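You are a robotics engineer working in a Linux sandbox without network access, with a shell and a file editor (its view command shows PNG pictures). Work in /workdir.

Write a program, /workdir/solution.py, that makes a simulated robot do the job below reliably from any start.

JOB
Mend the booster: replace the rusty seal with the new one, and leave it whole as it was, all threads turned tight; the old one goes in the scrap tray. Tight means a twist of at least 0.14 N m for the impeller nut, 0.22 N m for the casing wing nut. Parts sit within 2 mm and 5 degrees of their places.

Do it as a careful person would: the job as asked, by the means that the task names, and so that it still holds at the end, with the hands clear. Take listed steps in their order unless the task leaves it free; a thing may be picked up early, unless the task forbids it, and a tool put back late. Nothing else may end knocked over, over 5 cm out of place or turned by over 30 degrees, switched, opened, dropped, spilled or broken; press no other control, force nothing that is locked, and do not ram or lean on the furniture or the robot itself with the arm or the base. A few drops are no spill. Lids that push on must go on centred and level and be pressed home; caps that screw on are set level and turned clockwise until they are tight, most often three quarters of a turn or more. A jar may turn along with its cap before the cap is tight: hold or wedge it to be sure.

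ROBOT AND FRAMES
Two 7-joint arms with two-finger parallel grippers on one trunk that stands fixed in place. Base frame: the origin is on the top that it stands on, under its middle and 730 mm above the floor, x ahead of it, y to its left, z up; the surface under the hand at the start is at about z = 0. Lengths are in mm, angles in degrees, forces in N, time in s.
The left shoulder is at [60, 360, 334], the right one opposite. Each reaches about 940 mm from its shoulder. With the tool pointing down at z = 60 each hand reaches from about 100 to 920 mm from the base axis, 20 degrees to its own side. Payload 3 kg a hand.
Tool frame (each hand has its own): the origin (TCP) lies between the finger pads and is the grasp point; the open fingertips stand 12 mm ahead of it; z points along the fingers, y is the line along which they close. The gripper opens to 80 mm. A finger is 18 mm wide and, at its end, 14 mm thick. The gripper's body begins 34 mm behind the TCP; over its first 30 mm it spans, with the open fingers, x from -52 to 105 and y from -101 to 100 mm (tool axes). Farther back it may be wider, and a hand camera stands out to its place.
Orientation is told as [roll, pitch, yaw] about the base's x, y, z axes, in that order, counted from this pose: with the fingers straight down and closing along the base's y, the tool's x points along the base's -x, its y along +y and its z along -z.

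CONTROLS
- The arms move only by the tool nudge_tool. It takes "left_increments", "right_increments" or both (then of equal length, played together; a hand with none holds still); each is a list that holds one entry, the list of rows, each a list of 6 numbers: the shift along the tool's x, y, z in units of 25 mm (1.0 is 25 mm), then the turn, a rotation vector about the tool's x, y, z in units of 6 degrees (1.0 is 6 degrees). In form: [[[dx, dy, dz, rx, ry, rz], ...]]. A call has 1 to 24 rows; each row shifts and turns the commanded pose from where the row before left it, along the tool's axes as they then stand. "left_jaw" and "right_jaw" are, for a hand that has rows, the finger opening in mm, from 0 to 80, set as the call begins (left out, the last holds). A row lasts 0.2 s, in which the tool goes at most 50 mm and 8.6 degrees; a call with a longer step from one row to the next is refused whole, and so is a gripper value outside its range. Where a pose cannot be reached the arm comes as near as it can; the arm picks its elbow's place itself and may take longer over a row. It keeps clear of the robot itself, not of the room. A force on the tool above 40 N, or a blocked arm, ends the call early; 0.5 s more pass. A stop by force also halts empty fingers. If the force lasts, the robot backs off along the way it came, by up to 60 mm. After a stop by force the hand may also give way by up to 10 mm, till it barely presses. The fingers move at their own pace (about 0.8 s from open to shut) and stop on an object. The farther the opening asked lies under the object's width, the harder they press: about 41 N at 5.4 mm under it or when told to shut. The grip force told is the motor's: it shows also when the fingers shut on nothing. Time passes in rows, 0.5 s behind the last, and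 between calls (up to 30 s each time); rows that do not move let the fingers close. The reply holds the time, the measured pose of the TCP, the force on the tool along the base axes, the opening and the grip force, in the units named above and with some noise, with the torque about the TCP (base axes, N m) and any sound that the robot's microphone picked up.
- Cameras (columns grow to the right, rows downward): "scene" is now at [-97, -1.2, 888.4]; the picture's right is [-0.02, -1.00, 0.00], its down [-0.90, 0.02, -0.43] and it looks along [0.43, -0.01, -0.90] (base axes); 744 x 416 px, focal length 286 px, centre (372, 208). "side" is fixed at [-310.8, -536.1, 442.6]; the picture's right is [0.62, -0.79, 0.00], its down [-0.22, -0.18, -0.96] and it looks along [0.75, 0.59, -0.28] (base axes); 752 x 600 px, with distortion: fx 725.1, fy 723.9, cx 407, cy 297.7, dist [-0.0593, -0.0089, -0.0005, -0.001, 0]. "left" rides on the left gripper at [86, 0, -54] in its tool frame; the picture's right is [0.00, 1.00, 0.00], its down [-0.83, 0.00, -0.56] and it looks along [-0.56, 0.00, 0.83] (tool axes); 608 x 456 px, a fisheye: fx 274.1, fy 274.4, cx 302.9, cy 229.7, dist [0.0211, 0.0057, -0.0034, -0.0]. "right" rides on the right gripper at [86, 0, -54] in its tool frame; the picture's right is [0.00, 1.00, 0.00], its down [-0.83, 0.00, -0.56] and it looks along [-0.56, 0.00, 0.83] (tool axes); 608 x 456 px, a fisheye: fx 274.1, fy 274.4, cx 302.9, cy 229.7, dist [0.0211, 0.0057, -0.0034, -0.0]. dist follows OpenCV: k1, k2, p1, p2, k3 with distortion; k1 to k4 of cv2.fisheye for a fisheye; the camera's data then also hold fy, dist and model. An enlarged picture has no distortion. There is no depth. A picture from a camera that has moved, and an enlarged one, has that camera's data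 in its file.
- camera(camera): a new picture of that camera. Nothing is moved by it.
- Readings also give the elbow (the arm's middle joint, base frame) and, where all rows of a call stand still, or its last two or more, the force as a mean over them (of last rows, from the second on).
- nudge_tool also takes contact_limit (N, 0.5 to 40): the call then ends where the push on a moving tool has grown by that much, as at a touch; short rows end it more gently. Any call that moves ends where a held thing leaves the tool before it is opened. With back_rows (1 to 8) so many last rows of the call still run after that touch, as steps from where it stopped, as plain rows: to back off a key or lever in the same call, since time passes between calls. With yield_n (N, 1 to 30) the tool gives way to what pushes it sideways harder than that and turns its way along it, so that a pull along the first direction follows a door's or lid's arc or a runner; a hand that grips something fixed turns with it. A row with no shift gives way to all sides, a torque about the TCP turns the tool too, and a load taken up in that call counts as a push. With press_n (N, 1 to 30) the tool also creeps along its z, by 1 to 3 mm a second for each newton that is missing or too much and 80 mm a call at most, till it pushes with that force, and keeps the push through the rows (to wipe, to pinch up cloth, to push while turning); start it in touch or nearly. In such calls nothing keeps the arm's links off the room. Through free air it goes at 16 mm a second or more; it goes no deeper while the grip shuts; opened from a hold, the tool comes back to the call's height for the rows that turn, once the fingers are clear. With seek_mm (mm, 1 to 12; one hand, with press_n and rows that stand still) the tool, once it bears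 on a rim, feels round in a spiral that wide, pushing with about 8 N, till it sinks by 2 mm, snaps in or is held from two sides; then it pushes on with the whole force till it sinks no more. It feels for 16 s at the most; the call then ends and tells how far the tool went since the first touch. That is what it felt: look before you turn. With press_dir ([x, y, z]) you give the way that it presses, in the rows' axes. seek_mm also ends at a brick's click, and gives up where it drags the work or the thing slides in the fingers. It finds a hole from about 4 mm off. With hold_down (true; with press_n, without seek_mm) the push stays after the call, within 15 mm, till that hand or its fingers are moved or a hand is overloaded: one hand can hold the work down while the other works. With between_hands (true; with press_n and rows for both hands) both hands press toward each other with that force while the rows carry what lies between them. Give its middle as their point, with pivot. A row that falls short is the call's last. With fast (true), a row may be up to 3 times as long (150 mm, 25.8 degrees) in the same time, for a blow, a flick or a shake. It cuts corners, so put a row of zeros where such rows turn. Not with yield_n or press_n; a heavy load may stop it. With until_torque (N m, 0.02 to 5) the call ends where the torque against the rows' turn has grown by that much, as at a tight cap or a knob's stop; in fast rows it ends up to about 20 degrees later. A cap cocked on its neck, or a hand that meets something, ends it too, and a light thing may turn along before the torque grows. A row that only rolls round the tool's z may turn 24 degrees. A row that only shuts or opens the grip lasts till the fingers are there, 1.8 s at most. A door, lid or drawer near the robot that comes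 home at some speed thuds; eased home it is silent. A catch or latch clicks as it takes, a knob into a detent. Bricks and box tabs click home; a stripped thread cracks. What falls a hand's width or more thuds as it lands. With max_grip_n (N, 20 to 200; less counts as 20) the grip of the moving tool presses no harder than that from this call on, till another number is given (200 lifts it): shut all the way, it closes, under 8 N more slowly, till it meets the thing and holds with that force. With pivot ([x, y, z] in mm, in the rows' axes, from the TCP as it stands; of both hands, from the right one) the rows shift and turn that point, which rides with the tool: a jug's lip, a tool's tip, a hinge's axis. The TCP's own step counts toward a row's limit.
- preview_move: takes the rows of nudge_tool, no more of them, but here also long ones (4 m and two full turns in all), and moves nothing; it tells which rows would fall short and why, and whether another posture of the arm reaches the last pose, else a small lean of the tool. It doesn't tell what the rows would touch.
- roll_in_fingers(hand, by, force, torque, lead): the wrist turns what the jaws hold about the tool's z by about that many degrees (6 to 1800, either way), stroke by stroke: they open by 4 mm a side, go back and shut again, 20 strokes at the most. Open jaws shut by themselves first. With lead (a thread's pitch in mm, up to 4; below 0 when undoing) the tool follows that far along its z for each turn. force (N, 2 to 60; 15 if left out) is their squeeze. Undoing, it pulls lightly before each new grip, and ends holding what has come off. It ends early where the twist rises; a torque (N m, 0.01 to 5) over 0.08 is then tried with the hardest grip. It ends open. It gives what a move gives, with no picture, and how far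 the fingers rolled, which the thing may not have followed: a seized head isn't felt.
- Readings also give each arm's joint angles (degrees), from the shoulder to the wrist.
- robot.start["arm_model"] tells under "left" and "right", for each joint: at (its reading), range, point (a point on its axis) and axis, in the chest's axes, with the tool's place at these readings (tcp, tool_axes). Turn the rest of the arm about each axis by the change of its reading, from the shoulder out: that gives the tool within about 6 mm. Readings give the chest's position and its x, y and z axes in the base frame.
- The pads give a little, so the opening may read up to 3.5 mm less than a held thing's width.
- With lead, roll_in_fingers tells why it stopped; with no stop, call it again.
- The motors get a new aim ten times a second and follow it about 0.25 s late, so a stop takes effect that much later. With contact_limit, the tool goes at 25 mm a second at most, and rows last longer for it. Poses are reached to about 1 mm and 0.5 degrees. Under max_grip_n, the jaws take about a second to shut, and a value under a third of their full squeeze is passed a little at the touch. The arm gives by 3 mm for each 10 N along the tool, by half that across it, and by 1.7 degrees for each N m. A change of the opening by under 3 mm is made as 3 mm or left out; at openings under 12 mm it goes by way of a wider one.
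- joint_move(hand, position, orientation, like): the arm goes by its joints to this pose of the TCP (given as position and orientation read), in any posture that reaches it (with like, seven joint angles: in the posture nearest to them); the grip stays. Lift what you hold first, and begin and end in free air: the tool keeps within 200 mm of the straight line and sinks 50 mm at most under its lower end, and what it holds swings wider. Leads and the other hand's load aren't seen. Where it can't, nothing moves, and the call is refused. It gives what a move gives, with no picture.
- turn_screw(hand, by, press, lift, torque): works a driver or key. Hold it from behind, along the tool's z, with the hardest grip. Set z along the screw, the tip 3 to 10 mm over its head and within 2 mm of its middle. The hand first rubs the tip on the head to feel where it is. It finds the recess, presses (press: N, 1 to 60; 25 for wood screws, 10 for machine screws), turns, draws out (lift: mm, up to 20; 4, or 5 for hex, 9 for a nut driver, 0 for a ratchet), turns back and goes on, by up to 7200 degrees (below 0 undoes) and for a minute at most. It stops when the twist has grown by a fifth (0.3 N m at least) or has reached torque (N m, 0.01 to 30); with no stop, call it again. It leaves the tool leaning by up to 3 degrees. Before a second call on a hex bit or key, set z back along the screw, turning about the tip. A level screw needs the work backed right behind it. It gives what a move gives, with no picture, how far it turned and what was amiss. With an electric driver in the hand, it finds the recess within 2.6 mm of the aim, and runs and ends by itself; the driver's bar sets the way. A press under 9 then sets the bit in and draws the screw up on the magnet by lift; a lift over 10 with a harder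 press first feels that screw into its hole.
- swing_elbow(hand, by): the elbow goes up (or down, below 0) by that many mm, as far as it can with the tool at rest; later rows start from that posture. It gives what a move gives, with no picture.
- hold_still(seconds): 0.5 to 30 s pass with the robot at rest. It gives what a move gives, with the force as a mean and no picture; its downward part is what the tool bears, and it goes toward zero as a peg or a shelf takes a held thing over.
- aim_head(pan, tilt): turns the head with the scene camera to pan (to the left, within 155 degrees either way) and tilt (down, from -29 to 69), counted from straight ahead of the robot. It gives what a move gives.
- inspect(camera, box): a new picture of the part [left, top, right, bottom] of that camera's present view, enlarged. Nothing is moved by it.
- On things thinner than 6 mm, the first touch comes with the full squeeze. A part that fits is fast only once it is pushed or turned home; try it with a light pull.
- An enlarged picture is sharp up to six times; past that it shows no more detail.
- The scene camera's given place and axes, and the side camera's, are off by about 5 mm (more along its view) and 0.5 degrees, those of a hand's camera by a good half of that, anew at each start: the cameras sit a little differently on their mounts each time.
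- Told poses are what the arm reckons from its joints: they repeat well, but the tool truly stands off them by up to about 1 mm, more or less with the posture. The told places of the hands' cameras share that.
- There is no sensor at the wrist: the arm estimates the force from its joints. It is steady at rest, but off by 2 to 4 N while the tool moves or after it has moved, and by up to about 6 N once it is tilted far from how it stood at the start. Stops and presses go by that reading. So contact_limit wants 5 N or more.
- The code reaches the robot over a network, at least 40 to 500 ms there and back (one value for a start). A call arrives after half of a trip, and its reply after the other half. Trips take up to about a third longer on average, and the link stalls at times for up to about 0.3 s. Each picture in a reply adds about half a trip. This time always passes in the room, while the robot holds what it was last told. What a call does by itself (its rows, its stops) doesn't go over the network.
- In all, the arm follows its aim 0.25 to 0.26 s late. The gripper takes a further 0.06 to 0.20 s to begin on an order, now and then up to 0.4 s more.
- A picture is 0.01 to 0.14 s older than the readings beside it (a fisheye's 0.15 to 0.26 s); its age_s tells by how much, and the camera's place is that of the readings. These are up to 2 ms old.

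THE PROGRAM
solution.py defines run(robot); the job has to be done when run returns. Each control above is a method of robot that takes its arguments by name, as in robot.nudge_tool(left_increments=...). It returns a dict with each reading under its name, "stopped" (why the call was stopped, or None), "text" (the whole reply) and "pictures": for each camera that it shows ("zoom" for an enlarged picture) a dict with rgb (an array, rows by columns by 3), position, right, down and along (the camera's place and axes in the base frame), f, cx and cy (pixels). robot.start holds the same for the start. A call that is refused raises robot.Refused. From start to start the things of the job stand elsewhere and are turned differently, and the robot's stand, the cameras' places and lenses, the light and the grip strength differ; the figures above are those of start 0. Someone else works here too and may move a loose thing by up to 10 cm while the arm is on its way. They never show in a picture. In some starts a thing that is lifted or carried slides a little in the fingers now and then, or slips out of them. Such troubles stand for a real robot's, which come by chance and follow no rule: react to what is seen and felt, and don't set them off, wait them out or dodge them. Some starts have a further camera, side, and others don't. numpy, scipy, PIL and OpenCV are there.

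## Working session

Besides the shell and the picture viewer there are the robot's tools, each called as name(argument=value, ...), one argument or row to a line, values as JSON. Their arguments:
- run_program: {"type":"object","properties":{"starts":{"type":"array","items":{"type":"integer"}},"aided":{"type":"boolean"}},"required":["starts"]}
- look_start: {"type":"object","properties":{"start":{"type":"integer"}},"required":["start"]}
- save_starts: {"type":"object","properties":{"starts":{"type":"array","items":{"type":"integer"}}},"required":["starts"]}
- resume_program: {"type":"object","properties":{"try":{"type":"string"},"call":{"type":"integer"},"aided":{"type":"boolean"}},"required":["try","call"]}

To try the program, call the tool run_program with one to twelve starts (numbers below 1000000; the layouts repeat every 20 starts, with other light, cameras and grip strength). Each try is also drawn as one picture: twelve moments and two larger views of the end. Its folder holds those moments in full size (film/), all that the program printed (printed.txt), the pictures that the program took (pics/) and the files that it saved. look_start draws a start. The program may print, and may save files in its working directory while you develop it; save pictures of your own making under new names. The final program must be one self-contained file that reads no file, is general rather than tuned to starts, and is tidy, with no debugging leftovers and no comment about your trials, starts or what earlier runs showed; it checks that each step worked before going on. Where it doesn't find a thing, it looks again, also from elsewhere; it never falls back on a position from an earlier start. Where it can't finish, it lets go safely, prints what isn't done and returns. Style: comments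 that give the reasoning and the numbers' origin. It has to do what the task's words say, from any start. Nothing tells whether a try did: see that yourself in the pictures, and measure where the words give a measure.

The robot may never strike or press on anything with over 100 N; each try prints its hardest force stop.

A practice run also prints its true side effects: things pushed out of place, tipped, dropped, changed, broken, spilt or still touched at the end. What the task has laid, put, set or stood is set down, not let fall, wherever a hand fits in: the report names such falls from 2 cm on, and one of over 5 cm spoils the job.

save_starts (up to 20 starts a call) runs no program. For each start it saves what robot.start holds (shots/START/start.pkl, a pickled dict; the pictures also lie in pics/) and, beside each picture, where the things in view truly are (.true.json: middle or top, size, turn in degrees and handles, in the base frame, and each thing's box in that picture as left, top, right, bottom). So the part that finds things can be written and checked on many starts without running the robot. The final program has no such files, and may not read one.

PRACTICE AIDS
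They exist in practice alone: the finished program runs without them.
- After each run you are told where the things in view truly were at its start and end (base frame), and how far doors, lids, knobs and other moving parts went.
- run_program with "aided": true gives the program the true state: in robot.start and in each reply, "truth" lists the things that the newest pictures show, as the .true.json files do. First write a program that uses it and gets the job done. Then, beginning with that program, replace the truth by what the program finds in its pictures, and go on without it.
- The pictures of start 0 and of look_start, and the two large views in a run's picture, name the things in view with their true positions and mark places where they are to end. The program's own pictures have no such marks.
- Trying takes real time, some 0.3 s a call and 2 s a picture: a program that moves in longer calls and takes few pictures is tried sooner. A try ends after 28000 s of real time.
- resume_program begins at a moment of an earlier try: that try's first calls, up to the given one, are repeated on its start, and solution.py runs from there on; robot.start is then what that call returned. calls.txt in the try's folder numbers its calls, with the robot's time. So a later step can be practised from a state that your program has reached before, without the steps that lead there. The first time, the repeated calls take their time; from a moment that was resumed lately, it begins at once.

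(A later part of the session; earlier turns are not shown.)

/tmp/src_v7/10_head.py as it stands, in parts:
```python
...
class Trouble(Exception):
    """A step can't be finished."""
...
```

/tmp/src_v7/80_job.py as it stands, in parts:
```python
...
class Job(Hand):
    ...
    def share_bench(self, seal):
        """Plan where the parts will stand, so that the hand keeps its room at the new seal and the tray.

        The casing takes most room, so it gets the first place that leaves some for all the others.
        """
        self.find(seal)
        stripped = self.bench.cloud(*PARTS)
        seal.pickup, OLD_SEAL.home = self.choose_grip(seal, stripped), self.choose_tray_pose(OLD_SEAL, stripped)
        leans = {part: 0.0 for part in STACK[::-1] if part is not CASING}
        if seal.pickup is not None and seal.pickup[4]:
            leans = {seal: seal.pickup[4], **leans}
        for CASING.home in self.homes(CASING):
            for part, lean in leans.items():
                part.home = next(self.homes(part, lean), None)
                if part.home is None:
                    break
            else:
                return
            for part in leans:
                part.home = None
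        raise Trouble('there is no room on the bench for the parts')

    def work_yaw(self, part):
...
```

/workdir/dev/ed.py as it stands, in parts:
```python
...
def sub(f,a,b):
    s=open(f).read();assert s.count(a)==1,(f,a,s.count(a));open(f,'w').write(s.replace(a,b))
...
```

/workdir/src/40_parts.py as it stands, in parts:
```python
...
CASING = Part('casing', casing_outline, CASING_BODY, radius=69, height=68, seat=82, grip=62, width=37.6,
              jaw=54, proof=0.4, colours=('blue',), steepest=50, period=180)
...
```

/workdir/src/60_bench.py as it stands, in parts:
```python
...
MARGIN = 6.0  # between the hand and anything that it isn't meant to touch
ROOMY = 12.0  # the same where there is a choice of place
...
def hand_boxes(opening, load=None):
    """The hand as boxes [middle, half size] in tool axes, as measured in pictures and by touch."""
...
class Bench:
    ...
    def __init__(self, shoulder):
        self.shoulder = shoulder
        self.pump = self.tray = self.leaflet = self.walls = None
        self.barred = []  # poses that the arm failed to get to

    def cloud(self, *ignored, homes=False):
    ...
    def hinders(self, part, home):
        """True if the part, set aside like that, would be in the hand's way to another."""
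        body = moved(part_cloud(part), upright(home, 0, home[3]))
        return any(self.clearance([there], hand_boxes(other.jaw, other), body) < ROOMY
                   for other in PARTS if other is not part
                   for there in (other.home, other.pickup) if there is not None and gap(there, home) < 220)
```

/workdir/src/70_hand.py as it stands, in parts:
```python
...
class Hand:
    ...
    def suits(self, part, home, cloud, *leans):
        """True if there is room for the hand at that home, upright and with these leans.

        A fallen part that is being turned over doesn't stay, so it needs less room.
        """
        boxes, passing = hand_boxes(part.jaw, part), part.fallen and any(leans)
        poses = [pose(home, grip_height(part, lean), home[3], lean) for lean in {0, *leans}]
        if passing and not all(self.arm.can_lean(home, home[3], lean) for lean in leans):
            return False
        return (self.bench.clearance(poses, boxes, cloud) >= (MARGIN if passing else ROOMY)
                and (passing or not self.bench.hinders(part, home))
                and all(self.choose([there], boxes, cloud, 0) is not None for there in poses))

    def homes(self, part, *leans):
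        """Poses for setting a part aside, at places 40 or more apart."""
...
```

```bash
cd /workdir && cat src/40_parts.py; cat dev/ps.sh dev/rs.sh dev/mk.sh
```

```text
# ------------------------------------------------------------------ the parts
# An outline is given the camera's bearing, because only the near half of a foot shows.

STUD = 58.0  # from the shaft to each stud, along the pump's y
STUD_TOP, SHAFT_TOP = 135.0, 128.7
OVER = np.array([1, -1, -1])  # turns a part's axes upside down


def near_arc(radius, z, facing):
    return circle(radius, z, arc=(facing - 60, facing + 60))


def seal_outline(facing):
    return np.concatenate([circle(13.8, 16), circle(6.4, 15.7), near_arc(14, 0.6, facing)])


def spacer_outline(facing):
    return np.concatenate([circle(10.8, 9), circle(7, 9), circle(6.2, 8.4), near_arc(11, 0.6, facing)])


def impeller_outline(facing):
    return np.concatenate([circle(28.9, 9.6), circle(17.05, 9.6), circle(10, 11.7), circle(5.35, 11.6),
                           near_arc(29, 0.5, facing)])


def hex_outline(facing):
    corners = np.array([spin(angle) @ [10.97, 0, 0] for angle in range(0, 360, 60)])  # 19 across flats
    strokes = [polygon(corners + [0, 0, 13], 6), circle(4.2, 13)]
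    for i, corner in enumerate(corners):
        if abs(wrap(60 * i - 30 - facing)) < 61:
            strokes.append(line(corners[i - 1], corner, 5))
    return np.concatenate(strokes)


def wing_outline(facing):
    strokes = [circle(3.4, 8.5), near_arc(8, 0, facing)]
    for turn in (0, 180):
        half = [circle(8, 7.7, arc=(25, 155)), circle(6.8, 9, arc=(25, 155))]
        for side in (-2, 2):
            half += [line((8, side, 14), (13, side, 19), 4), line((13, side, 19), (17, side, 19), 4)]
        strokes.append(np.concatenate(half) @ spin(turn).T)
    return np.concatenate(strokes)


def casing_top():
    """The inlet pipe's rim and the shoulder of the body."""
    return np.concatenate([circle(14.25, 68.3), circle(18, 68), circle(36.9, 45.15), circle(39.9, 41.75)])


def casing_outline(facing):
    strokes = [casing_top()]
    for side in (-1, 1):
        lug, outward = (0, side * STUD), 90 * side
        strokes += [circle(3.5, 45, lug), circle(9.5, 45, lug, arc=(outward - 110, outward + 110))]
    return np.concatenate(strokes)


def closed_pump():
    """The casing and the hubs of both wing nuts, whichever way their wings stand."""
    hubs = [circle(radius, z, (0, side)) for side in (-STUD, STUD)
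            for radius, z in ((3.4, 135.5), (6.8, 136), (8, 134.7))]
    return np.concatenate([casing_top() + [0, 0, 82]] + hubs)


# A part that has fallen may lie anyhow, so it also has a body: strokes along its edges, each followed
# by the normals of the two faces that meet there.

def prism(corners, rise):
    corners, rise = np.array(corners, float), np.array(rise, float)
    lasts, up = np.roll(corners, 1, 0), rise / np.linalg.norm(rise)
    sides = np.cross(corners - lasts, up)
    sides *= np.sign(sides[0] @ (corners[0] - corners.mean(0))) / np.linalg.norm(sides, axis=1)[:, None]
    edges = []
    for last, corner, side, beyond in zip(lasts, corners, sides, np.roll(sides, -1, 0)):
        for start, end, face in ((last, corner, -up), (last + rise, corner + rise, up),
                                 (corner, corner + rise, beyond)):
            strokes = line(start, end, math.ceil(np.linalg.norm(end - start) / 3))
            edges += [(*stroke, side, face) for stroke in strokes]
    return np.array(edges)


def drum(radius, low, high, count=None):
    count = count or int(2.2 * radius + 4)
    return prism([spin(360 * i / count) @ [radius, 0, low] for i in range(count)], (0, 0, high - low))


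def ring(radius, z, facing):
    """A circle drawn on a body: on its top (facing 1), under its foot (-1) or round its side (0)."""
    return np.array([(*stroke, (0, 0, facing) if facing else stroke.mean(0) * [1, 1, 0] / radius, (0, 0, 0))
                     for stroke in circle(radius, z, count=int(2 * radius + 4))])


def visible(body, toward):
    """The strokes of a body that show from that side: sharp edges, and the flanks of what is round."""
    facing = body[:, 2:] @ toward > 0
    sharp = (body[:, 2] * body[:, 3]).sum(1) < 0.8
    return body[np.where(sharp, facing.any(1), facing[:, 0] != facing[:, 1]), :2]


WING = [(8, 3.1), (11, 4.3), (17.8, 11.3), (18.4, 16.2), (15.6, 19.3), (11.9, 17.8), (6.4, 9.5)]
WING_BODY = [drum(8, 0.2, 7.9), ring(3.4, 8.5, 1), ring(6.8, 9, 1), ring(4.2, 0, -1),
             *(prism([(side * x, -2, z) for x, z in WING], (0, 4, 0)) for side in (-1, 1))]
CASING_BODY = [drum(18.7, 45.2, 68), ring(14.25, 68.3, 1), ring(36.9, 45.15, 1), ring(39.9, 41.75, 1)]
HEX_BODY = [drum(10.97, 0, 13, 6), ring(4.2, 13, 1), ring(4.2, 0, -1)]
RIMS = np.array([edge for edge in drum(29, 0.2, 9.6) if edge[3, 2]])  # between them the impeller is open
IMPELLER_BODY = [RIMS, ring(29, 1.7, 0), ring(29, 8.1, 0), ring(17.05, 9.6, 1), ring(10, 11.7, 1),
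                 ring(5.35, 11.6, 1), ring(5.35, 0.2, -1)]
SPACER_BODY = [drum(10.9, 0.2, 8.8), ring(6.3, 8.6, 1), ring(6.3, 0.4, -1)]
SEAL_BODY = [drum(13.9, 0.2, 15.8), ring(14, 3.5, 0), ring(14, 12.7, 0), ring(6.4, 15.7, 1), ring(6.4, 0.3, -1)]


@dataclass(eq=False)
class Part:
    name: str
    outline: Callable
    body: list
    radius: float  # of its footprint
    height: float
    seat: float  # height of its foot on the pump
    grip: float  # of the TCP over its foot; on the bench the fingertips need 12.4 of that
    width: float  # what the opening reads with it in the fingers
    jaw: float  # the opening with which the fingers pass it
    proof: float  # share of its body's edges that shows it lying somewhere; lookalikes stay under that
    colours: tuple = ('grey', 'steel')  # the second one shows on the pump's black plate
    reversible: bool = False  # either end may be up
    steepest: float = 180.0  # tilt from which it can still be picked up
    period: float = 0.0  # the hand's yaw for a grip recurs at this angle; 0 if it is round
    side: float = 0.0  # of its seat, along the pump's y
    pitch: float = 0.0
    tight: float = 0.0  # the twist asked for
    guided: float = 2.0  # from this far over its seat, it can be let go and pushed home
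    where: np.ndarray = None  # None while it is in the hand or not yet found
    fallen: bool = False  # it has slipped and hasn't been seen standing since
    home: np.ndarray = None  # the hand's pose for setting it aside
    pickup: np.ndarray = None  # and the one for taking it from where it lay at first


def wing_nut(name, side):
    """It is held by the hub, with its wings between the fingers; open, they pass round the wings."""
    return Part(name, wing_outline, WING_BODY, radius=19, height=19.5, seat=127, grip=14.5, width=14.7,
                jaw=39, proof=0.45, period=180, side=side, pitch=1.0, tight=0.22)


LEFT_NUT, RIGHT_NUT = wing_nut('left wing nut', STUD), wing_nut('right wing nut', -STUD)
CASING = Part('casing', casing_outline, CASING_BODY, radius=69, height=68, seat=82, grip=62, width=37.6,
              jaw=54, proof=0.4, colours=('blue',), steepest=50, period=180)
HEX_NUT = Part('impeller nut', hex_outline, HEX_BODY, radius=11, height=13, seat=119, grip=14.5, width=18.3,
               jaw=30, proof=0.6, reversible=True, period=60, pitch=1.25, tight=0.14)
IMPELLER = Part('impeller', impeller_outline, IMPELLER_BODY, radius=29, height=12, seat=107, grip=14.5,
                width=57.4, jaw=74, proof=0.45, colours=('brass',))
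SPACER = Part('spacer', spacer_outline, SPACER_BODY, radius=11, height=9, seat=98, grip=14, width=21, jaw=34,
              proof=0.65, reversible=True)
# On the shaft a seal can't be gripped lower than 20: the camera's bracket would meet a stud.
OLD_SEAL = Part('rusty seal', seal_outline, SEAL_BODY, radius=14, height=16, seat=82, grip=20, width=26.8,
                jaw=35, proof=0.45, colours=('rust',), reversible=True)
NEW_SEAL = Part('new seal', seal_outline, SEAL_BODY, radius=14, height=16, seat=82, grip=15, width=26.8,
                jaw=42, proof=0.45, guided=28)

STACK = [LEFT_NUT, RIGHT_NUT, CASING, HEX_NUT, IMPELLER, SPACER]  # in the order in which they come off
PARTS = STACK + [OLD_SEAL, NEW_SEAL]


def outline_at(view, part, where):
    return part.outline(bearing(where, view.place) - where[3])


def corners(part):
    """Points of a part as it lies. Of the casing, only the inlet pipe fits between the fingers."""
    points = placed(np.concatenate(part.body[:1] if part is CASING else part.body)[:, 0], part.where)
    floor = points[:, 2].min()
    return points - [0, 0, floor if floor < 5.5 else 0]  # on the bench, heights are seen up to 3 too high


def tint(view, colour, strokes, where):
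    return float(sample(view.paint(colour), view.project(placed(strokes, where))).mean())


def fit(view, part, guess, shifts, step, turn):
    """Find an upright part at one of the shifts, `step` apart, and within `turn` degrees of a guess.

    Returns its pose and the share of its outline that lies on edges.
    """
    yaw_step = math.degrees(max(1.5 * step, 1.5) / part.radius)  # the rim moves by 1.5 steps
    turns = math.ceil(min(turn, part.period / 2) / yaw_step)
    ranked = []
    for yaw in guess[3] + yaw_step * np.arange(-turns, turns + 1):
        start = upright(guess, guess[2], yaw)
        ranked.append(search(view, outline_at(view, part, start), [start], shifts, 0.8 * step))
    best = max(ranked, key=lambda entry: entry[0])[1]
    # From one view, height and distance can't be told apart, so only one of them is left free.
    leeway = [0.15, 0.15, 2] if shifts[:, 2].any() else [2, 2, 0]
    where, share = refine(view, outline_at(view, part, best), best,
                          np.diag([*leeway, 5 if part.period else 0, 0, 0])[:4])
    if part is CASING:  # only the outlet's brass ring tells its front from its back
        front, back = (tint(view, 'brass', line((x, -10, 44), (x, 10, 44), 6), where) for x in (-58, 58))
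        where[3] += 180 if back > front + 0.2 else 0
    if part is NEW_SEAL and tint(view, 'rust', circle(11, 16), where) > 0.4:  # that is the old one
        share = 0.0
    return where, share


def blobs(views, part, places):
    """The places, as (score, place), at which all views show a patch of the part's colour and size."""
    size, scores = min(part.radius, 12 if part.radius < 20 else 35), np.ones(len(places))
    for view in views:
        span, patches = size * view.scale(places.mean(0)), 0
        disc = cv2.getStructuringElement(cv2.MORPH_ELLIPSE, (round(3.4 * span),) * 2)  # too big for the part
        for colour in part.colours:
            small = cv2.morphologyEx(view.paint(colour), cv2.MORPH_TOPHAT, disc)
            inner, outer = (cv2.GaussianBlur(small, (0, 0), share * span) for share in (0.5, 1.5))
            patches = np.maximum(patches, inner - outer)
        scores = np.minimum(scores, sample(patches, view.project(places)[None])[0])
    while scores.max() > 0.12:  # a part in plain view scores 0.3 to 0.6
        best = scores.argmax()
        yield scores[best], places[best]
        scores[np.linalg.norm(places[:, :2] - places[best, :2], axis=1) < size + 4] = 0


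def attitudes(part, step):
    """The ways in which a part can lie, `step` degrees apart."""
    yaws = np.arange(0, part.period, step) if part.pitch else [0]  # of the casing, only the round top counts
    for tilt in np.linspace(0, part.steepest, math.ceil(part.steepest / step) + 1):
        count = math.ceil(360 * math.sin(math.radians(tilt)) / step) or 1
        for heading, yaw in itertools.product(np.arange(count) * 360 / count, yaws):
            yield attitude([0, 0, 0, yaw, *spin(heading)[:2, 0] * tilt])


def is_reversed(views, part, middle, axes):
    """An outline fits a round part either way up. True if these axes have it the wrong way."""
    if part.reversible:
        return axes[2, 2] < 0
    votes = 0.0
    for view in views:
        toward = (view.place - middle) @ axes
        if part is NEW_SEAL:  # its foot is the black end
            for z in (6.5, -6.5):
                pixels = view.project(middle + visible(ring(13.9, z, 0), toward) @ axes.T)
                votes += z * sample(view.tints()[..., 2], pixels).mean()
        elif part is IMPELLER:  # only its top has the wide eye
            eye = circle(17.05, 3.6 if toward[2] > 0 else -5.8) @ axes.T + middle
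            votes += toward[2] * (evidence(view, eye) - 0.45)
    return votes < 0


def fit_fallen(views, part, guess, reach):
    """Find a part in any attitude, with its middle within `reach` of a guess.

    Returns its pose and, for the worse view, the share of its outline that lies on edges.
    """
    body = np.concatenate(part.body) - np.outer([1, 1, 0, 0], [0, 0, part.height / 2])
    turn = math.degrees(4.5 / min(part.radius, 40))  # moves its rim by 4.5
    shifts = np.concatenate([grid(reach, reach / 6) + [0, 0, reach * i / 3] for i in range(-3, 4)])

    def outline(view, axes):
        return visible(body, (view.place - guess) @ axes) @ axes.T

    def locate(axes):
        scores = sum(agreement(view, outline(view, axes)[::2] + guess, shifts, reach / 10) for view in views)
        return scores.max(), axes, [guess + shifts[scores.argmax()]] * len(views)

    def slide(axes, middles, step):
        """The views disagree by up to a millimetre, so from here on each has its own middle."""
        found = [search(view, outline(view, axes), [upright(middle, middle[2])],
                        grid(7 * step, step) @ view.axes.T, 0.8 * step) for view, middle in zip(views, middles)]
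        return sum(score for score, _ in found), axes, [where[:3] for _, where in found]

    def polish(axes, middles):
        nudges = np.array(list(itertools.product((-1, 0, 1), (-1, 0, 1), (-1, 0, 1) if part.pitch else [0])))
        for share, step in ((0.4, 0.7), (0.2, 0.4), (0.08, 0.25)):
            turns = Rotation.from_rotvec(nudges * share * turn, degrees=True).as_matrix()
            _, axes, middles = max((slide(axes @ each, middles, step) for each in turns), key=lambda entry: entry[0])
        share = min(evidence(view, outline(view, axes) + middle) for view, middle in zip(views, middles))
        return (share - 0.3) * len(outline(views[0], axes)) ** 0.5, share, axes, middles  # more edges count for more

    ranked = sorted(map(locate, attitudes(part, turn)), key=lambda entry: -entry[0])
    likely = ranked[:24] + [locate(axes * OVER) for _, axes, _ in ranked[:8]]  # at a glance both ends look alike
    _, share, axes, middles = max((polish(*entry[1:]) for entry in likely), key=lambda entry: entry[0])
    middle = meeting_point(views, middles)
    axes = axes * OVER if is_reversed(views, part, middle, axes) else axes
    return lying(middle - axes[:, 2] * part.height / 2, axes), share


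export OMP_NUM_THREADS=1; cd /workdir; (python3 dev/plansim.py $1 0 1 2 3 4 5 6 7 8 9 > /tmp/a.txt 2>&1 &  python3 dev/plansim.py $1 10 11 12 13 14 15 16 17 18 19 > /tmp/b.txt 2>&1; wait); cat /tmp/a.txt /tmp/b.txt | cut -c1-230
export OMP_NUM_THREADS=1; cd /workdir; (python3 dev/plansim.py 1 $(seq $1 2 $2) > /tmp/a.txt 2>&1 &  python3 dev/plansim.py 1 $(seq $(($1+1)) 2 $2) > /tmp/b.txt 2>&1; wait); cat /tmp/a.txt /tmp/b.txt | grep "FAIL\|Err" | cut -c1-230; cat /tmp/a.txt /tmp/b.txt | wc -l
#!/bin/bash
# mk.sh test.py [state.pkl ...]   (the state whose aim is nearest to the resumed pose is used)
cd /workdir
T=$1; shift
{ cat src/*.py dev/devtools.py dev/spyjob.py
if [ -n "$1" ]; then python3 - "$@" <<'PY'
import sys,pickle,base64,zlib,numpy as np
S=[]
for f in sys.argv[1:]:
    s=pickle.load(open(f,'rb'))
    s['lens']=dict(s['lens']); s['lens']['rgb']=np.zeros(np.shape(s['lens']['rgb'])[:2]+(3,),np.uint8); S.append(s)
print('STATE = %r'%base64.b64encode(zlib.compress(pickle.dumps(S))).decode())
PY
fi
cat $T; } > solution.py; python3 -m py_compile solution.py && python3 -m pyflakes solution.py 2>/dev/null | head
```

```bash
cd /workdir && cat dev/plansim.py; cat dev/ed.py; cat dev/full.py; bash dev/ps.sh 0
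```

```text
import sys,time; sys.path.insert(0,'/workdir/dev')
from lay import *
OWN=np.array([[60,360,z,101] for z in range(0,420,30)]+[[60,360,333,118]]+[[0,0,z,35] for z in range(0,120,20)],float)
class FArm(Arm):
    def __init__(s): s.shoulder=np.array([60,-360.]); s.opening=80; s.n=0; s.stop=''
    def can_reach(s,*targets):
        poses=between(s.aim,targets,10,3)
        if min(map(s.span,poses))<min(FOLDED,s.span(s.aim)-1): return False
        if max(map(s.span,poses))>785: return False
        s.n+=1
        if any(abs(p[3]-s.middle_yaw(p))>162 for p in poses): return False
        return JOB.bench.clearance(poses[::2]+poses[-1:],hand_boxes(80)[2:],OWN)>0
    position=property(lambda s: s.aim[:3].copy())
    def untwist(s): pass
    def raise_elbow(s): pass
    def trim(s,g): pass
    def go(s,*t,jaw=None,**o):
        s.aim=t[-1].copy(); s.top=max([getattr(s,'top',0)]+[p[2] for p in t])
        if jaw is not None: s.opening=jaw
        return True
class FJob(Job):
    def __init__(s,b): s.arm=FArm(); s.bench=b; s.held=None; s.arm.aim=pose(b.pump,215,90); s.camera=type('C',(),{'offset':np.array([86,0,-54.]),'mount':{'along':np.array([-.56,0,.83])}})
    def is_bare(s,*a): return True
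    def find(s,p): s.hover(p.where)
def carry(job,part,target):
    job.held=part; job.arm.opening=part.width; part.where=None; job.travel(backed(target,25)); job.arm.aim=target.copy(); job.held=None
def fetch(job,part,out):
    job.hover(part.where); t=job.choose_grip(part,job.bench.cloud(part))
    if t is None: raise Trouble("no grip "+part.name)
    c=job.bench.clearance([t],hand_boxes(part.jaw),job.bench.cloud(part))
    if t[4] or c<10: out.append('%s lean%d c%.0f'%(part.name,t[4],c))
    if t[4]:
        if len(out)>9: raise Trouble('loop')
        job.reserve(part,t[4]); job.travel(backed(t,50),jaw=part.jaw); job.arm.aim=t.copy()
        h=part.home.copy(); h[4]=t[4]; h[2]=t[2]; carry(job,part,h); 
        c=job.bench.clearance([h],hand_boxes(part.jaw),job.bench.cloud(part)); out.append('repark c%.0f'%c)
        part.where=upright(part.home,0,part.home[3]); return fetch(job,part,out)
    job.travel(backed(t,50),jaw=part.jaw); job.arm.aim=t.copy()
    carry(job,part,pose(job.bench.seat(part),140+part.grip,job.work_yaw(part))); part.where=job.bench.seat(part); part.home=part.pickup=None
SIDE=os.environ.get('SIDE')
def sim(s,rng=None):
    global JOB
    b=layout(s)
    if rng is not None:
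        b.leaflet[:2]+=rng.normal(0,4,2); b.leaflet[3]+=rng.normal(0,1)
    JOB=job=FJob(b); out=[]; t0=time.time()
    try:
        job.hover(b.tray); job.share_bench(NEW_SEAL)
        out.append(' '.join('%d,%d'%tuple(p.home[:2]) for p in STACK))
        for part in STACK:
            job.reserve(part); job.travel(pose(job.bench.seat(part),180,job.work_yaw(part)),jaw=part.jaw)
            job.arm.aim[3]=job.arm.middle_yaw(job.bench.seat(part))+90 if part.pitch else job.arm.aim[3]
            carry(job,part,part.home); part.where=upright(part.home,0,part.home[3]+(rng.uniform(-29,29) if rng is not None and part.side else 0))
        part=OLD_SEAL; job.travel(pose(job.bench.seat(part),170,90),jaw=35); job.held=part; part.where=None; job.arm.opening=27; job.hold=np.array([0,0,20,0,0.])
        job.hover(b.tray); t=job.choose_tray_pose(part,b.cloud())
        if t is None: raise Trouble('tray')
        if t[4]: out.append('tray lean %d'%t[4])
        carry(job,part,t); part.where=upright(t,4); job.hover(b.tray)
        if SIDE:
            for part in (NEW_SEAL,HEX_NUT):
                part.fallen=True; old=part.home; part.home=None
                out.append(part.name[:9]+':'+','.join('%d'%len(list(itertools.islice(job.homes(part,l),3))) for l in (-55,-45,-30,30,15)))
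                part.fallen=False; part.home=old
        for part in [NEW_SEAL]+STACK[::-1]: fetch(job,part,out)
    except Trouble as e: out.append('FAIL %s'%e)
    print(s,'prev',job.arm.n,'top',int(job.arm.top),'%.0fs'%(time.time()-t0),' | '.join(out),flush=True)
if __name__=='__main__':
    seed=int(sys.argv[1])
    for s in map(int,sys.argv[2:]): sim(s,np.random.default_rng(seed*100+s) if seed else None)
J='/workdir/src/80_job.py';H='/workdir/src/70_hand.py';P='/workdir/src/40_parts.py';A='/workdir/src/20_arm.py';V='/workdir/src/30_vision.py';B='/workdir/src/60_bench.py';C='/workdir/src/50_coarse.py'
def sub(f,a,b):
    s=open(f).read();assert s.count(a)==1,(f,a,s.count(a));open(f,'w').write(s.replace(a,b))
def cut(f,a,b,new):
    s=open(f).read();i=s.index(a);j=s.index(b,i) if b else len(s);open(f,'w').write(s[:i]+new+s[j:])
def run(robot):
    mend(dev_job(robot))
0 prev 81 top 290 4s 480,-405 390,-405 405,-255 510,-345 180,-45 420,-360 | new seal lean24 c7 | repark c19
1 prev 72 top 227 5s 375,-435 510,-360 420,-285 405,-390 180,-60 540,-300 | tray lean 12 | new seal lean0 c7
2 prev 88 top 227 3s 180,0 450,-375 390,-285 210,-60 405,-105 390,-165
3 prev 72 top 290 5s 600,-300 390,-420 420,-255 450,-375 510,-330 390,-360 | tray lean 20
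4 prev 195 top 227 8s 465,-420 165,15 405,-300 390,-405 195,-60 375,-135 | new seal lean35 c7 | repark c13
5 prev 89 top 227 2s 525,-135 525,-195 420,-255 405,-45 435,-120 360,-150
6 prev 72 top 227 6s 585,-300 540,-360 405,-255 390,-390 450,-375 510,-315
7 prev 1467 top 290 40s 330,330 495,-375 390,-390 330,0 345,255 300,-60 | new seal lean12 c8 | repark c13
8 prev 72 top 227 3s 390,-360 540,-210 420,-255 450,-75 210,-75 435,-120
9 prev 72 top 227 4s 525,-360 390,-45 405,-330 150,-45 375,-135 360,-210 | new seal lean0 c7
10 prev 72 top 233 5s 315,150 360,-480 390,-375 495,-450 525,-390 360,-210 | tray lean 12
11 prev 72 top 227 7s 315,210 405,210 405,-405 195,150 165,75 345,-195
12 prev 72 top 290 4s 315,255 135,30 405,-330 135,-45 525,-360 330,-180
13 prev 72 top 290 6s 315,150 135,90 390,-420 390,150 510,-450 375,-225 | new seal lean0 c10
14 prev 72 top 227 2s 540,-210 420,-15 420,-255 495,-165 435,-120 360,-150 | new seal lean0 c6
15 prev 88 top 290 3s 435,-390 180,-60 420,-255 495,-345 540,-285 390,-360
16 prev 72 top 227 2s 480,-165 360,-75 420,-255 420,-120 330,-180 375,-135 | new seal lean0 c7
17 prev 72 top 227 3s 180,-60 495,-360 420,-270 405,-375 540,-285 465,-165
18 prev 88 top 290 3s 555,-330 390,-120 375,-300 330,-180 480,-360 375,-180 | tray lean 20
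19 prev 72 top 233 3s 510,-330 390,-360 420,-255 540,-255 210,-75 525,-195 | new seal lean0 c9
```

```bash
cd /workdir && cp -r src /tmp/src_v8 && python3 - <<'E'
import sys; sys.path.insert(0,'dev')
from ed import *
sub(B,"""        self.barred = []  # poses that the arm failed to get to
""","""        self.room = ROOMY  # kept for the hand where parts are set aside
        self.barred = []  # poses that the arm failed to get to
""")
sub(B,"hand_boxes(other.jaw, other), body) < ROOMY","hand_boxes(other.jaw, other), body) < self.room")
sub(H,">= (MARGIN if passing else ROOMY)",">= (MARGIN if passing else self.bench.room)")
sub(J,"""        for CASING.home in self.homes(CASING):
            for part, lean in leans.items():
                part.home = next(self.homes(part, lean), None)
                if part.home is None:
                    break
            else:
                return
            for part in leans:
                part.home = None
        raise Trouble('there is no room on the bench for the parts')
""","""        for self.bench.room in (ROOMY, MARGIN):
            for CASING.home in self.homes(CASING):
                if self.house(leans):
                    return
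        raise Trouble('there is no room on the bench for the parts')

    def house(self, leans):
        \"\"\"Give each of these parts a home that allows its lean, or else none of them.\"\"\"
        for part, lean in leans.items():
            part.home = next(self.homes(part, lean), None)
            if part.home is None:
                for other in leans:
                    other.home = None
                return False
        return True
""")
E
python3 dev/plansim.py 1 106 118 174 7; cat dev/lay.py | head -80
```

```text
106 prev 5 top 215 0s FAIL the hand has no room at the scrap tray
118 prev 1164 top 233 61s 255,240 510,-360 390,-375 300,-45 465,-300 330,-180 | new seal lean12 c3 | repark c10 | spacer lean0 c8 | impeller lean0 c8 | impeller nut lean0 c7
174 prev 38 top 215 6s 525,-345 435,-375 375,-270 480,-315 330,-60 330,-135 | FAIL no grip new seal
7 prev 366 top 227 10s 375,315 300,285 390,-360 330,0 360,240 300,-60 | new seal lean12 c8 | repark c13
import sys; sys.path.insert(0,'/workdir/dev')
from off import *
def layout(s):
    d=T0(s); b=Bench(np.array([60,-360.]))
    c=d['impeller nut']['centre'] if 'impeller nut' in d else np.array(d['blue booster casing']['centre'])+[11.5,0,0]
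    b.pump=upright(c); t=d['scrap tray']; b.tray=upright(t['top'],0,t['yaw'])
    l=d['booster pump leaflet']; y=l['yaw']+90; b.leaflet=upright(np.array(l['centre'])-spin(y)@[96.5,0,0],0,y)
    b.walls=b.pump[:2]+[440,600]
    for p in PARTS: p.where=p.home=p.pickup=None
    NEW_SEAL.where=upright(d['new seal']['centre'])
    for p in STACK+[OLD_SEAL]: p.where=upright(b.pump[:3]+[0,p.side,0],p.seat,0)
    return b
_layout=layout
def layout(s):
    if s<20: return _layout(s)
    r=np.random.default_rng(s); b=_layout(int(r.integers(20)))
    y=r.uniform(-15,15); b.leaflet=upright(b.pump[:3]+[r.uniform(200,295),r.uniform(-130,95),0]-spin(y)@[96.5,0,0],0,y)
    if gap(b.tray,b.pump)<190: b.tray[3]=r.uniform(0,180)
    L=moved(leaflet_cloud(),b.leaflet); d=lambda c,p:(np.linalg.norm(c[:,:2]-p[:2],axis=1)-c[:,3]).min()
    if d(L,b.tray)<60 or d(L,b.pump)<75: return layout(s+100000)
    while True:
        p=b.pump[:3]+spin(r.uniform(0,360))@[r.choice([108,144,214,182,276,131,137,151,166,130,182,172,155,128,149,223,142,155,164,150]),0,0]
        if d(b.cloud(NEW_SEAL),p)>32 and gap(p,b.tray)>70 and p[0]>80 and p[1]-b.pump[1]>-130 and d(L,p)>35: break
    NEW_SEAL.where=upright(p); return b
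```

```bash
cd /workdir; ls runs | tail -30
```

```text
042_start386
042_start388
042_start389
042_start397
042_start398
042_start399
043_start360
044_start368
045_start400
045_start401
045_start402
045_start403
045_start404
045_start405
045_start406
045_start407
045_start408
045_start409
045_start410
045_start411
046_start381
046_start386
046_start397
046_start403
047_start397
048_start397
049_start383
049_start386
049_start397
049_start399
```

```bash
cd /workdir && bash dev/ps.sh 1 | cut -c1-160; bash dev/ps.sh 2 | grep -c FAIL
```

```text
0 prev 81 top 290 5s 480,-405 390,-405 405,-255 510,-345 180,-45 420,-360 | new seal lean24 c7 | repark c19
1 prev 72 top 227 5s 375,-435 495,-375 420,-285 405,-390 180,-60 540,-315 | tray lean 12 | new seal lean0 c7
2 prev 88 top 227 2s 495,-360 210,-75 405,-285 435,-150 390,-90 390,-165
3 prev 72 top 290 5s 450,-435 390,-420 420,-255 450,-375 510,-330 390,-360 | tray lean 20
4 prev 216 top 290 8s 375,-420 450,-405 405,-300 210,-60 525,-330 375,-135 | new seal lean35 c7 | repark c15
5 prev 89 top 227 2s 195,-60 510,-180 420,-255 405,-45 435,-120 360,-150
6 prev 72 top 227 5s 450,15 450,-150 405,-255 390,-375 465,-360 510,-315
7 prev 366 top 227 9s 375,315 300,285 390,-360 330,0 360,240 300,-60 | new seal lean12 c8 | repark c13
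8 prev 72 top 227 2s 525,-195 435,-75 420,-255 465,-150 210,-75 420,-135
9 prev 72 top 227 3s 150,-45 390,-15 375,-300 480,-345 375,-105 360,-165 | new seal lean0 c7
10 prev 72 top 233 5s 315,150 435,-480 390,-375 495,-435 540,-390 360,-210 | tray lean 12
11 prev 72 top 227 7s 315,210 405,210 405,-420 195,150 165,75 345,-195
12 prev 80 top 290 4s 315,255 135,30 405,-330 135,-45 540,-375 315,-165
13 prev 72 top 290 7s 495,-480 135,90 390,-420 525,-435 390,150 375,-225 | new seal lean0 c10
14 prev 72 top 227 2s 225,-45 540,-210 420,-255 495,-165 435,-120 360,-150 | new seal lean0 c6
15 prev 88 top 290 4s 165,15 180,-60 420,-255 450,-375 525,-315 390,-360 | right wing nut lean0 c7
16 prev 72 top 227 2s 480,-165 360,-75 420,-255 420,-120 330,-180 375,-135 | new seal lean0 c9
17 prev 72 top 227 3s 180,-60 495,-360 420,-270 405,-375 540,-285 465,-165
18 prev 88 top 290 3s 555,-330 390,-120 375,-300 330,-180 480,-360 375,-180 | tray lean 20
19 prev 72 top 233 3s 510,-330 390,-360 420,-255 540,-255 210,-75 525,-195 | new seal lean0 c9
0
```

```bash
cd /workdir && bash dev/mk.sh dev/full.py && cat dev/spyjob.py | head -120
```

```text
# dev: log every fit against the truth, and fall back on the truth
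TN = {'left wing nut': 'casing wing nut', 'right wing nut': 'casing wing nut', 'casing': 'blue booster casing', 'impeller nut': 'impeller nut',
      'impeller': 'closed pump impeller', 'spacer': 'white seal spacer', 'rusty seal': 'rusty seal', 'new seal': 'new seal'}
SPY = None; CAP = 1e9
def true_where(part, near, seen=True):
    ts = (SPY.seen if seen else SPY.truth).get(TN[part.name], [])
    if not ts: return None
    t = min(ts, key=lambda t: gap(t['centre'], near))
    yaw = t["yaw"] + (0 if "wing" in part.name else 90)
    c = np.array(t['centre'], float)
    if part.name == 'casing': c += spin(yaw) @ [11.3, 0, 0]
    return np.array([c[0], c[1], t['foot_top_z'][0], yaw, t.get('tilt', 0), 0])
def note_fit(kind, part, where, share, guess):
    t = true_where(part, guess)
    SPY.pics[-1].update(kind=kind, part=part.name, where=list(map(float, where)), guess=list(map(float, guess)), share=share, true=None if t is None else t.tolist(), error=list(map(float, JOB.camera.error)), wood=None if JOB.camera.wood is None else list(map(float, JOB.camera.wood)))
    json.dump(SPY.pics, open('pics.json', 'w'))
    log('FIT', kind, part.name, where, 'share %.2f' % share, 'guess', np.round(where - guess, 1), 'true', t)
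    return t
_fit = fit
def fit(view, part, guess, shifts, step, turn):
    where, share = _fit(view, part, guess, shifts, step, turn)
    note_fit('pump' if shifts[:, 2].any() else 'fit%d' % round(np.abs(shifts).max()), part, where, share, guess)
    return where, share
_persist = Job.persist
def persist(self, step, part):
    log('STEP', step.__name__, part.name, SPY.n); save_state(self, 'state_%s_%s.pkl' % (step.__name__, part.name.replace(' ', '_')))
    self.step_n = SPY.n
    return _persist(self, step, part)
Job.persist = persist
def print(*a):
    builtins.print(*a); log('PRINT', *a)
_slide = Hand.has_slid
def has_slid(self):
    r = _slide(self)
    note_fit('held', self.held, self.carried(), float(r), self.carried()); log('SLIDE', r)
    return r
Hand.has_slid = has_slid
_is_bare = Hand.is_bare
def is_bare(self, spot, radius):
    r = _is_bare(self, spot, radius); SPY.pics[-1].update(kind='bare', where=list(map(float, spot)), radius=radius); json.dump(SPY.pics, open('pics.json', 'w')); log('BARE', spot, r); return r
Hand.is_bare = is_bare
_share = Job.share_bench
def share_bench(self, seal):
    _share(self, seal); log('HOMES', *[(p.name, p.home) for p in PARTS], seal.pickup)
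Job.share_bench = share_bench
_ff = fit_fallen
def fit_fallen(views, part, guess, reach):
    if SPY.n > getattr(JOB, 'step_n', 0) + CAP: raise Trouble('DEV CAP')
    where, share = _ff(views, part, guess, reach)
    note_fit('fallen', part, where, share, upright(guess, guess[2]))
    log('FALLEN middle', where[:3] + attitude(where)[:, 2] * part.height / 2, 'tilt', float(np.hypot(*where[4:])))
    return where, share
_ch = Hand.choose_rescue
def choose_rescue(self, part):
    save_state(self, 'state_hold_%d.pkl' % SPY.n)
    r = _ch(self, part); log('HOLD', part.name, *r); builtins.print('salvage', part.name, 'tilt %.0f lean %.0f' % (np.hypot(*part.where[4:]), r[0][4]), r[3], SPY.n); return r
Hand.choose_rescue = choose_rescue
def dev_job(robot):
    global SPY, JOB
    SPY = Spy(robot); JOB = Job(SPY); return JOB
def save_state(job, name='state.pkl'):
    pickle.dump(dict(error=job.camera.error, wood=job.camera.wood, lens=dict(job.camera.lens, rgb=np.zeros(np.shape(job.camera.lens['rgb'])[:2] + (0,), np.uint8)), mount=job.camera.mount, offset=job.camera.offset, pump=job.bench.pump, tray=job.bench.tray, leaflet=job.bench.leaflet, walls=job.bench.walls,
                     parts=[(p.where, p.home) for p in PARTS], lost=[p.fallen for p in PARTS], pickup=NEW_SEAL.pickup, aim=job.arm.aim, n=SPY.n, held=PARTS.index(job.held) if job.held else None, hold=job.hold), open(name, 'wb'))
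def load_job(robot):
    global SPY, JOB
    import base64, zlib
    s = min(pickle.loads(zlib.decompress(base64.b64decode(STATE))), key=lambda s: np.linalg.norm(s['aim'][:3] - robot.start['right_position']))
    SPY = Spy(robot)
    SPY.start = dict(robot.start, arm_model={'right': {'point': [[60, -360, 0]]}, 'left': {'point': [[60, 360, 0]]}}, pictures={'right': s['lens']})
    JOB = job = Job(SPY)
    c = job.camera; c.error, c.wood, c.mount, c.offset = s['error'], s['wood'], s['mount'], s['offset']
    b = job.bench; b.pump, b.tray, b.leaflet = s['pump'], s['tray'], s['leaflet']; b.walls = s.get('walls', s['pump'][:2] + [438, 600])
    for p, (w, h) in zip(PARTS, s['parts']): p.where, p.home = w, h
    NEW_SEAL.pickup = s.get('pickup')
    for p, l in zip(PARTS, s.get('lost', [])): p.fallen = l
    if s.get('held') is not None: job.held, job.hold = PARTS[s['held']], s['hold']
    for k, v in s.get('more', {}).items(): setattr(job, k, v)
    job.arm.aim = s['aim'].copy(); job.arm.rebase()
    return job
```

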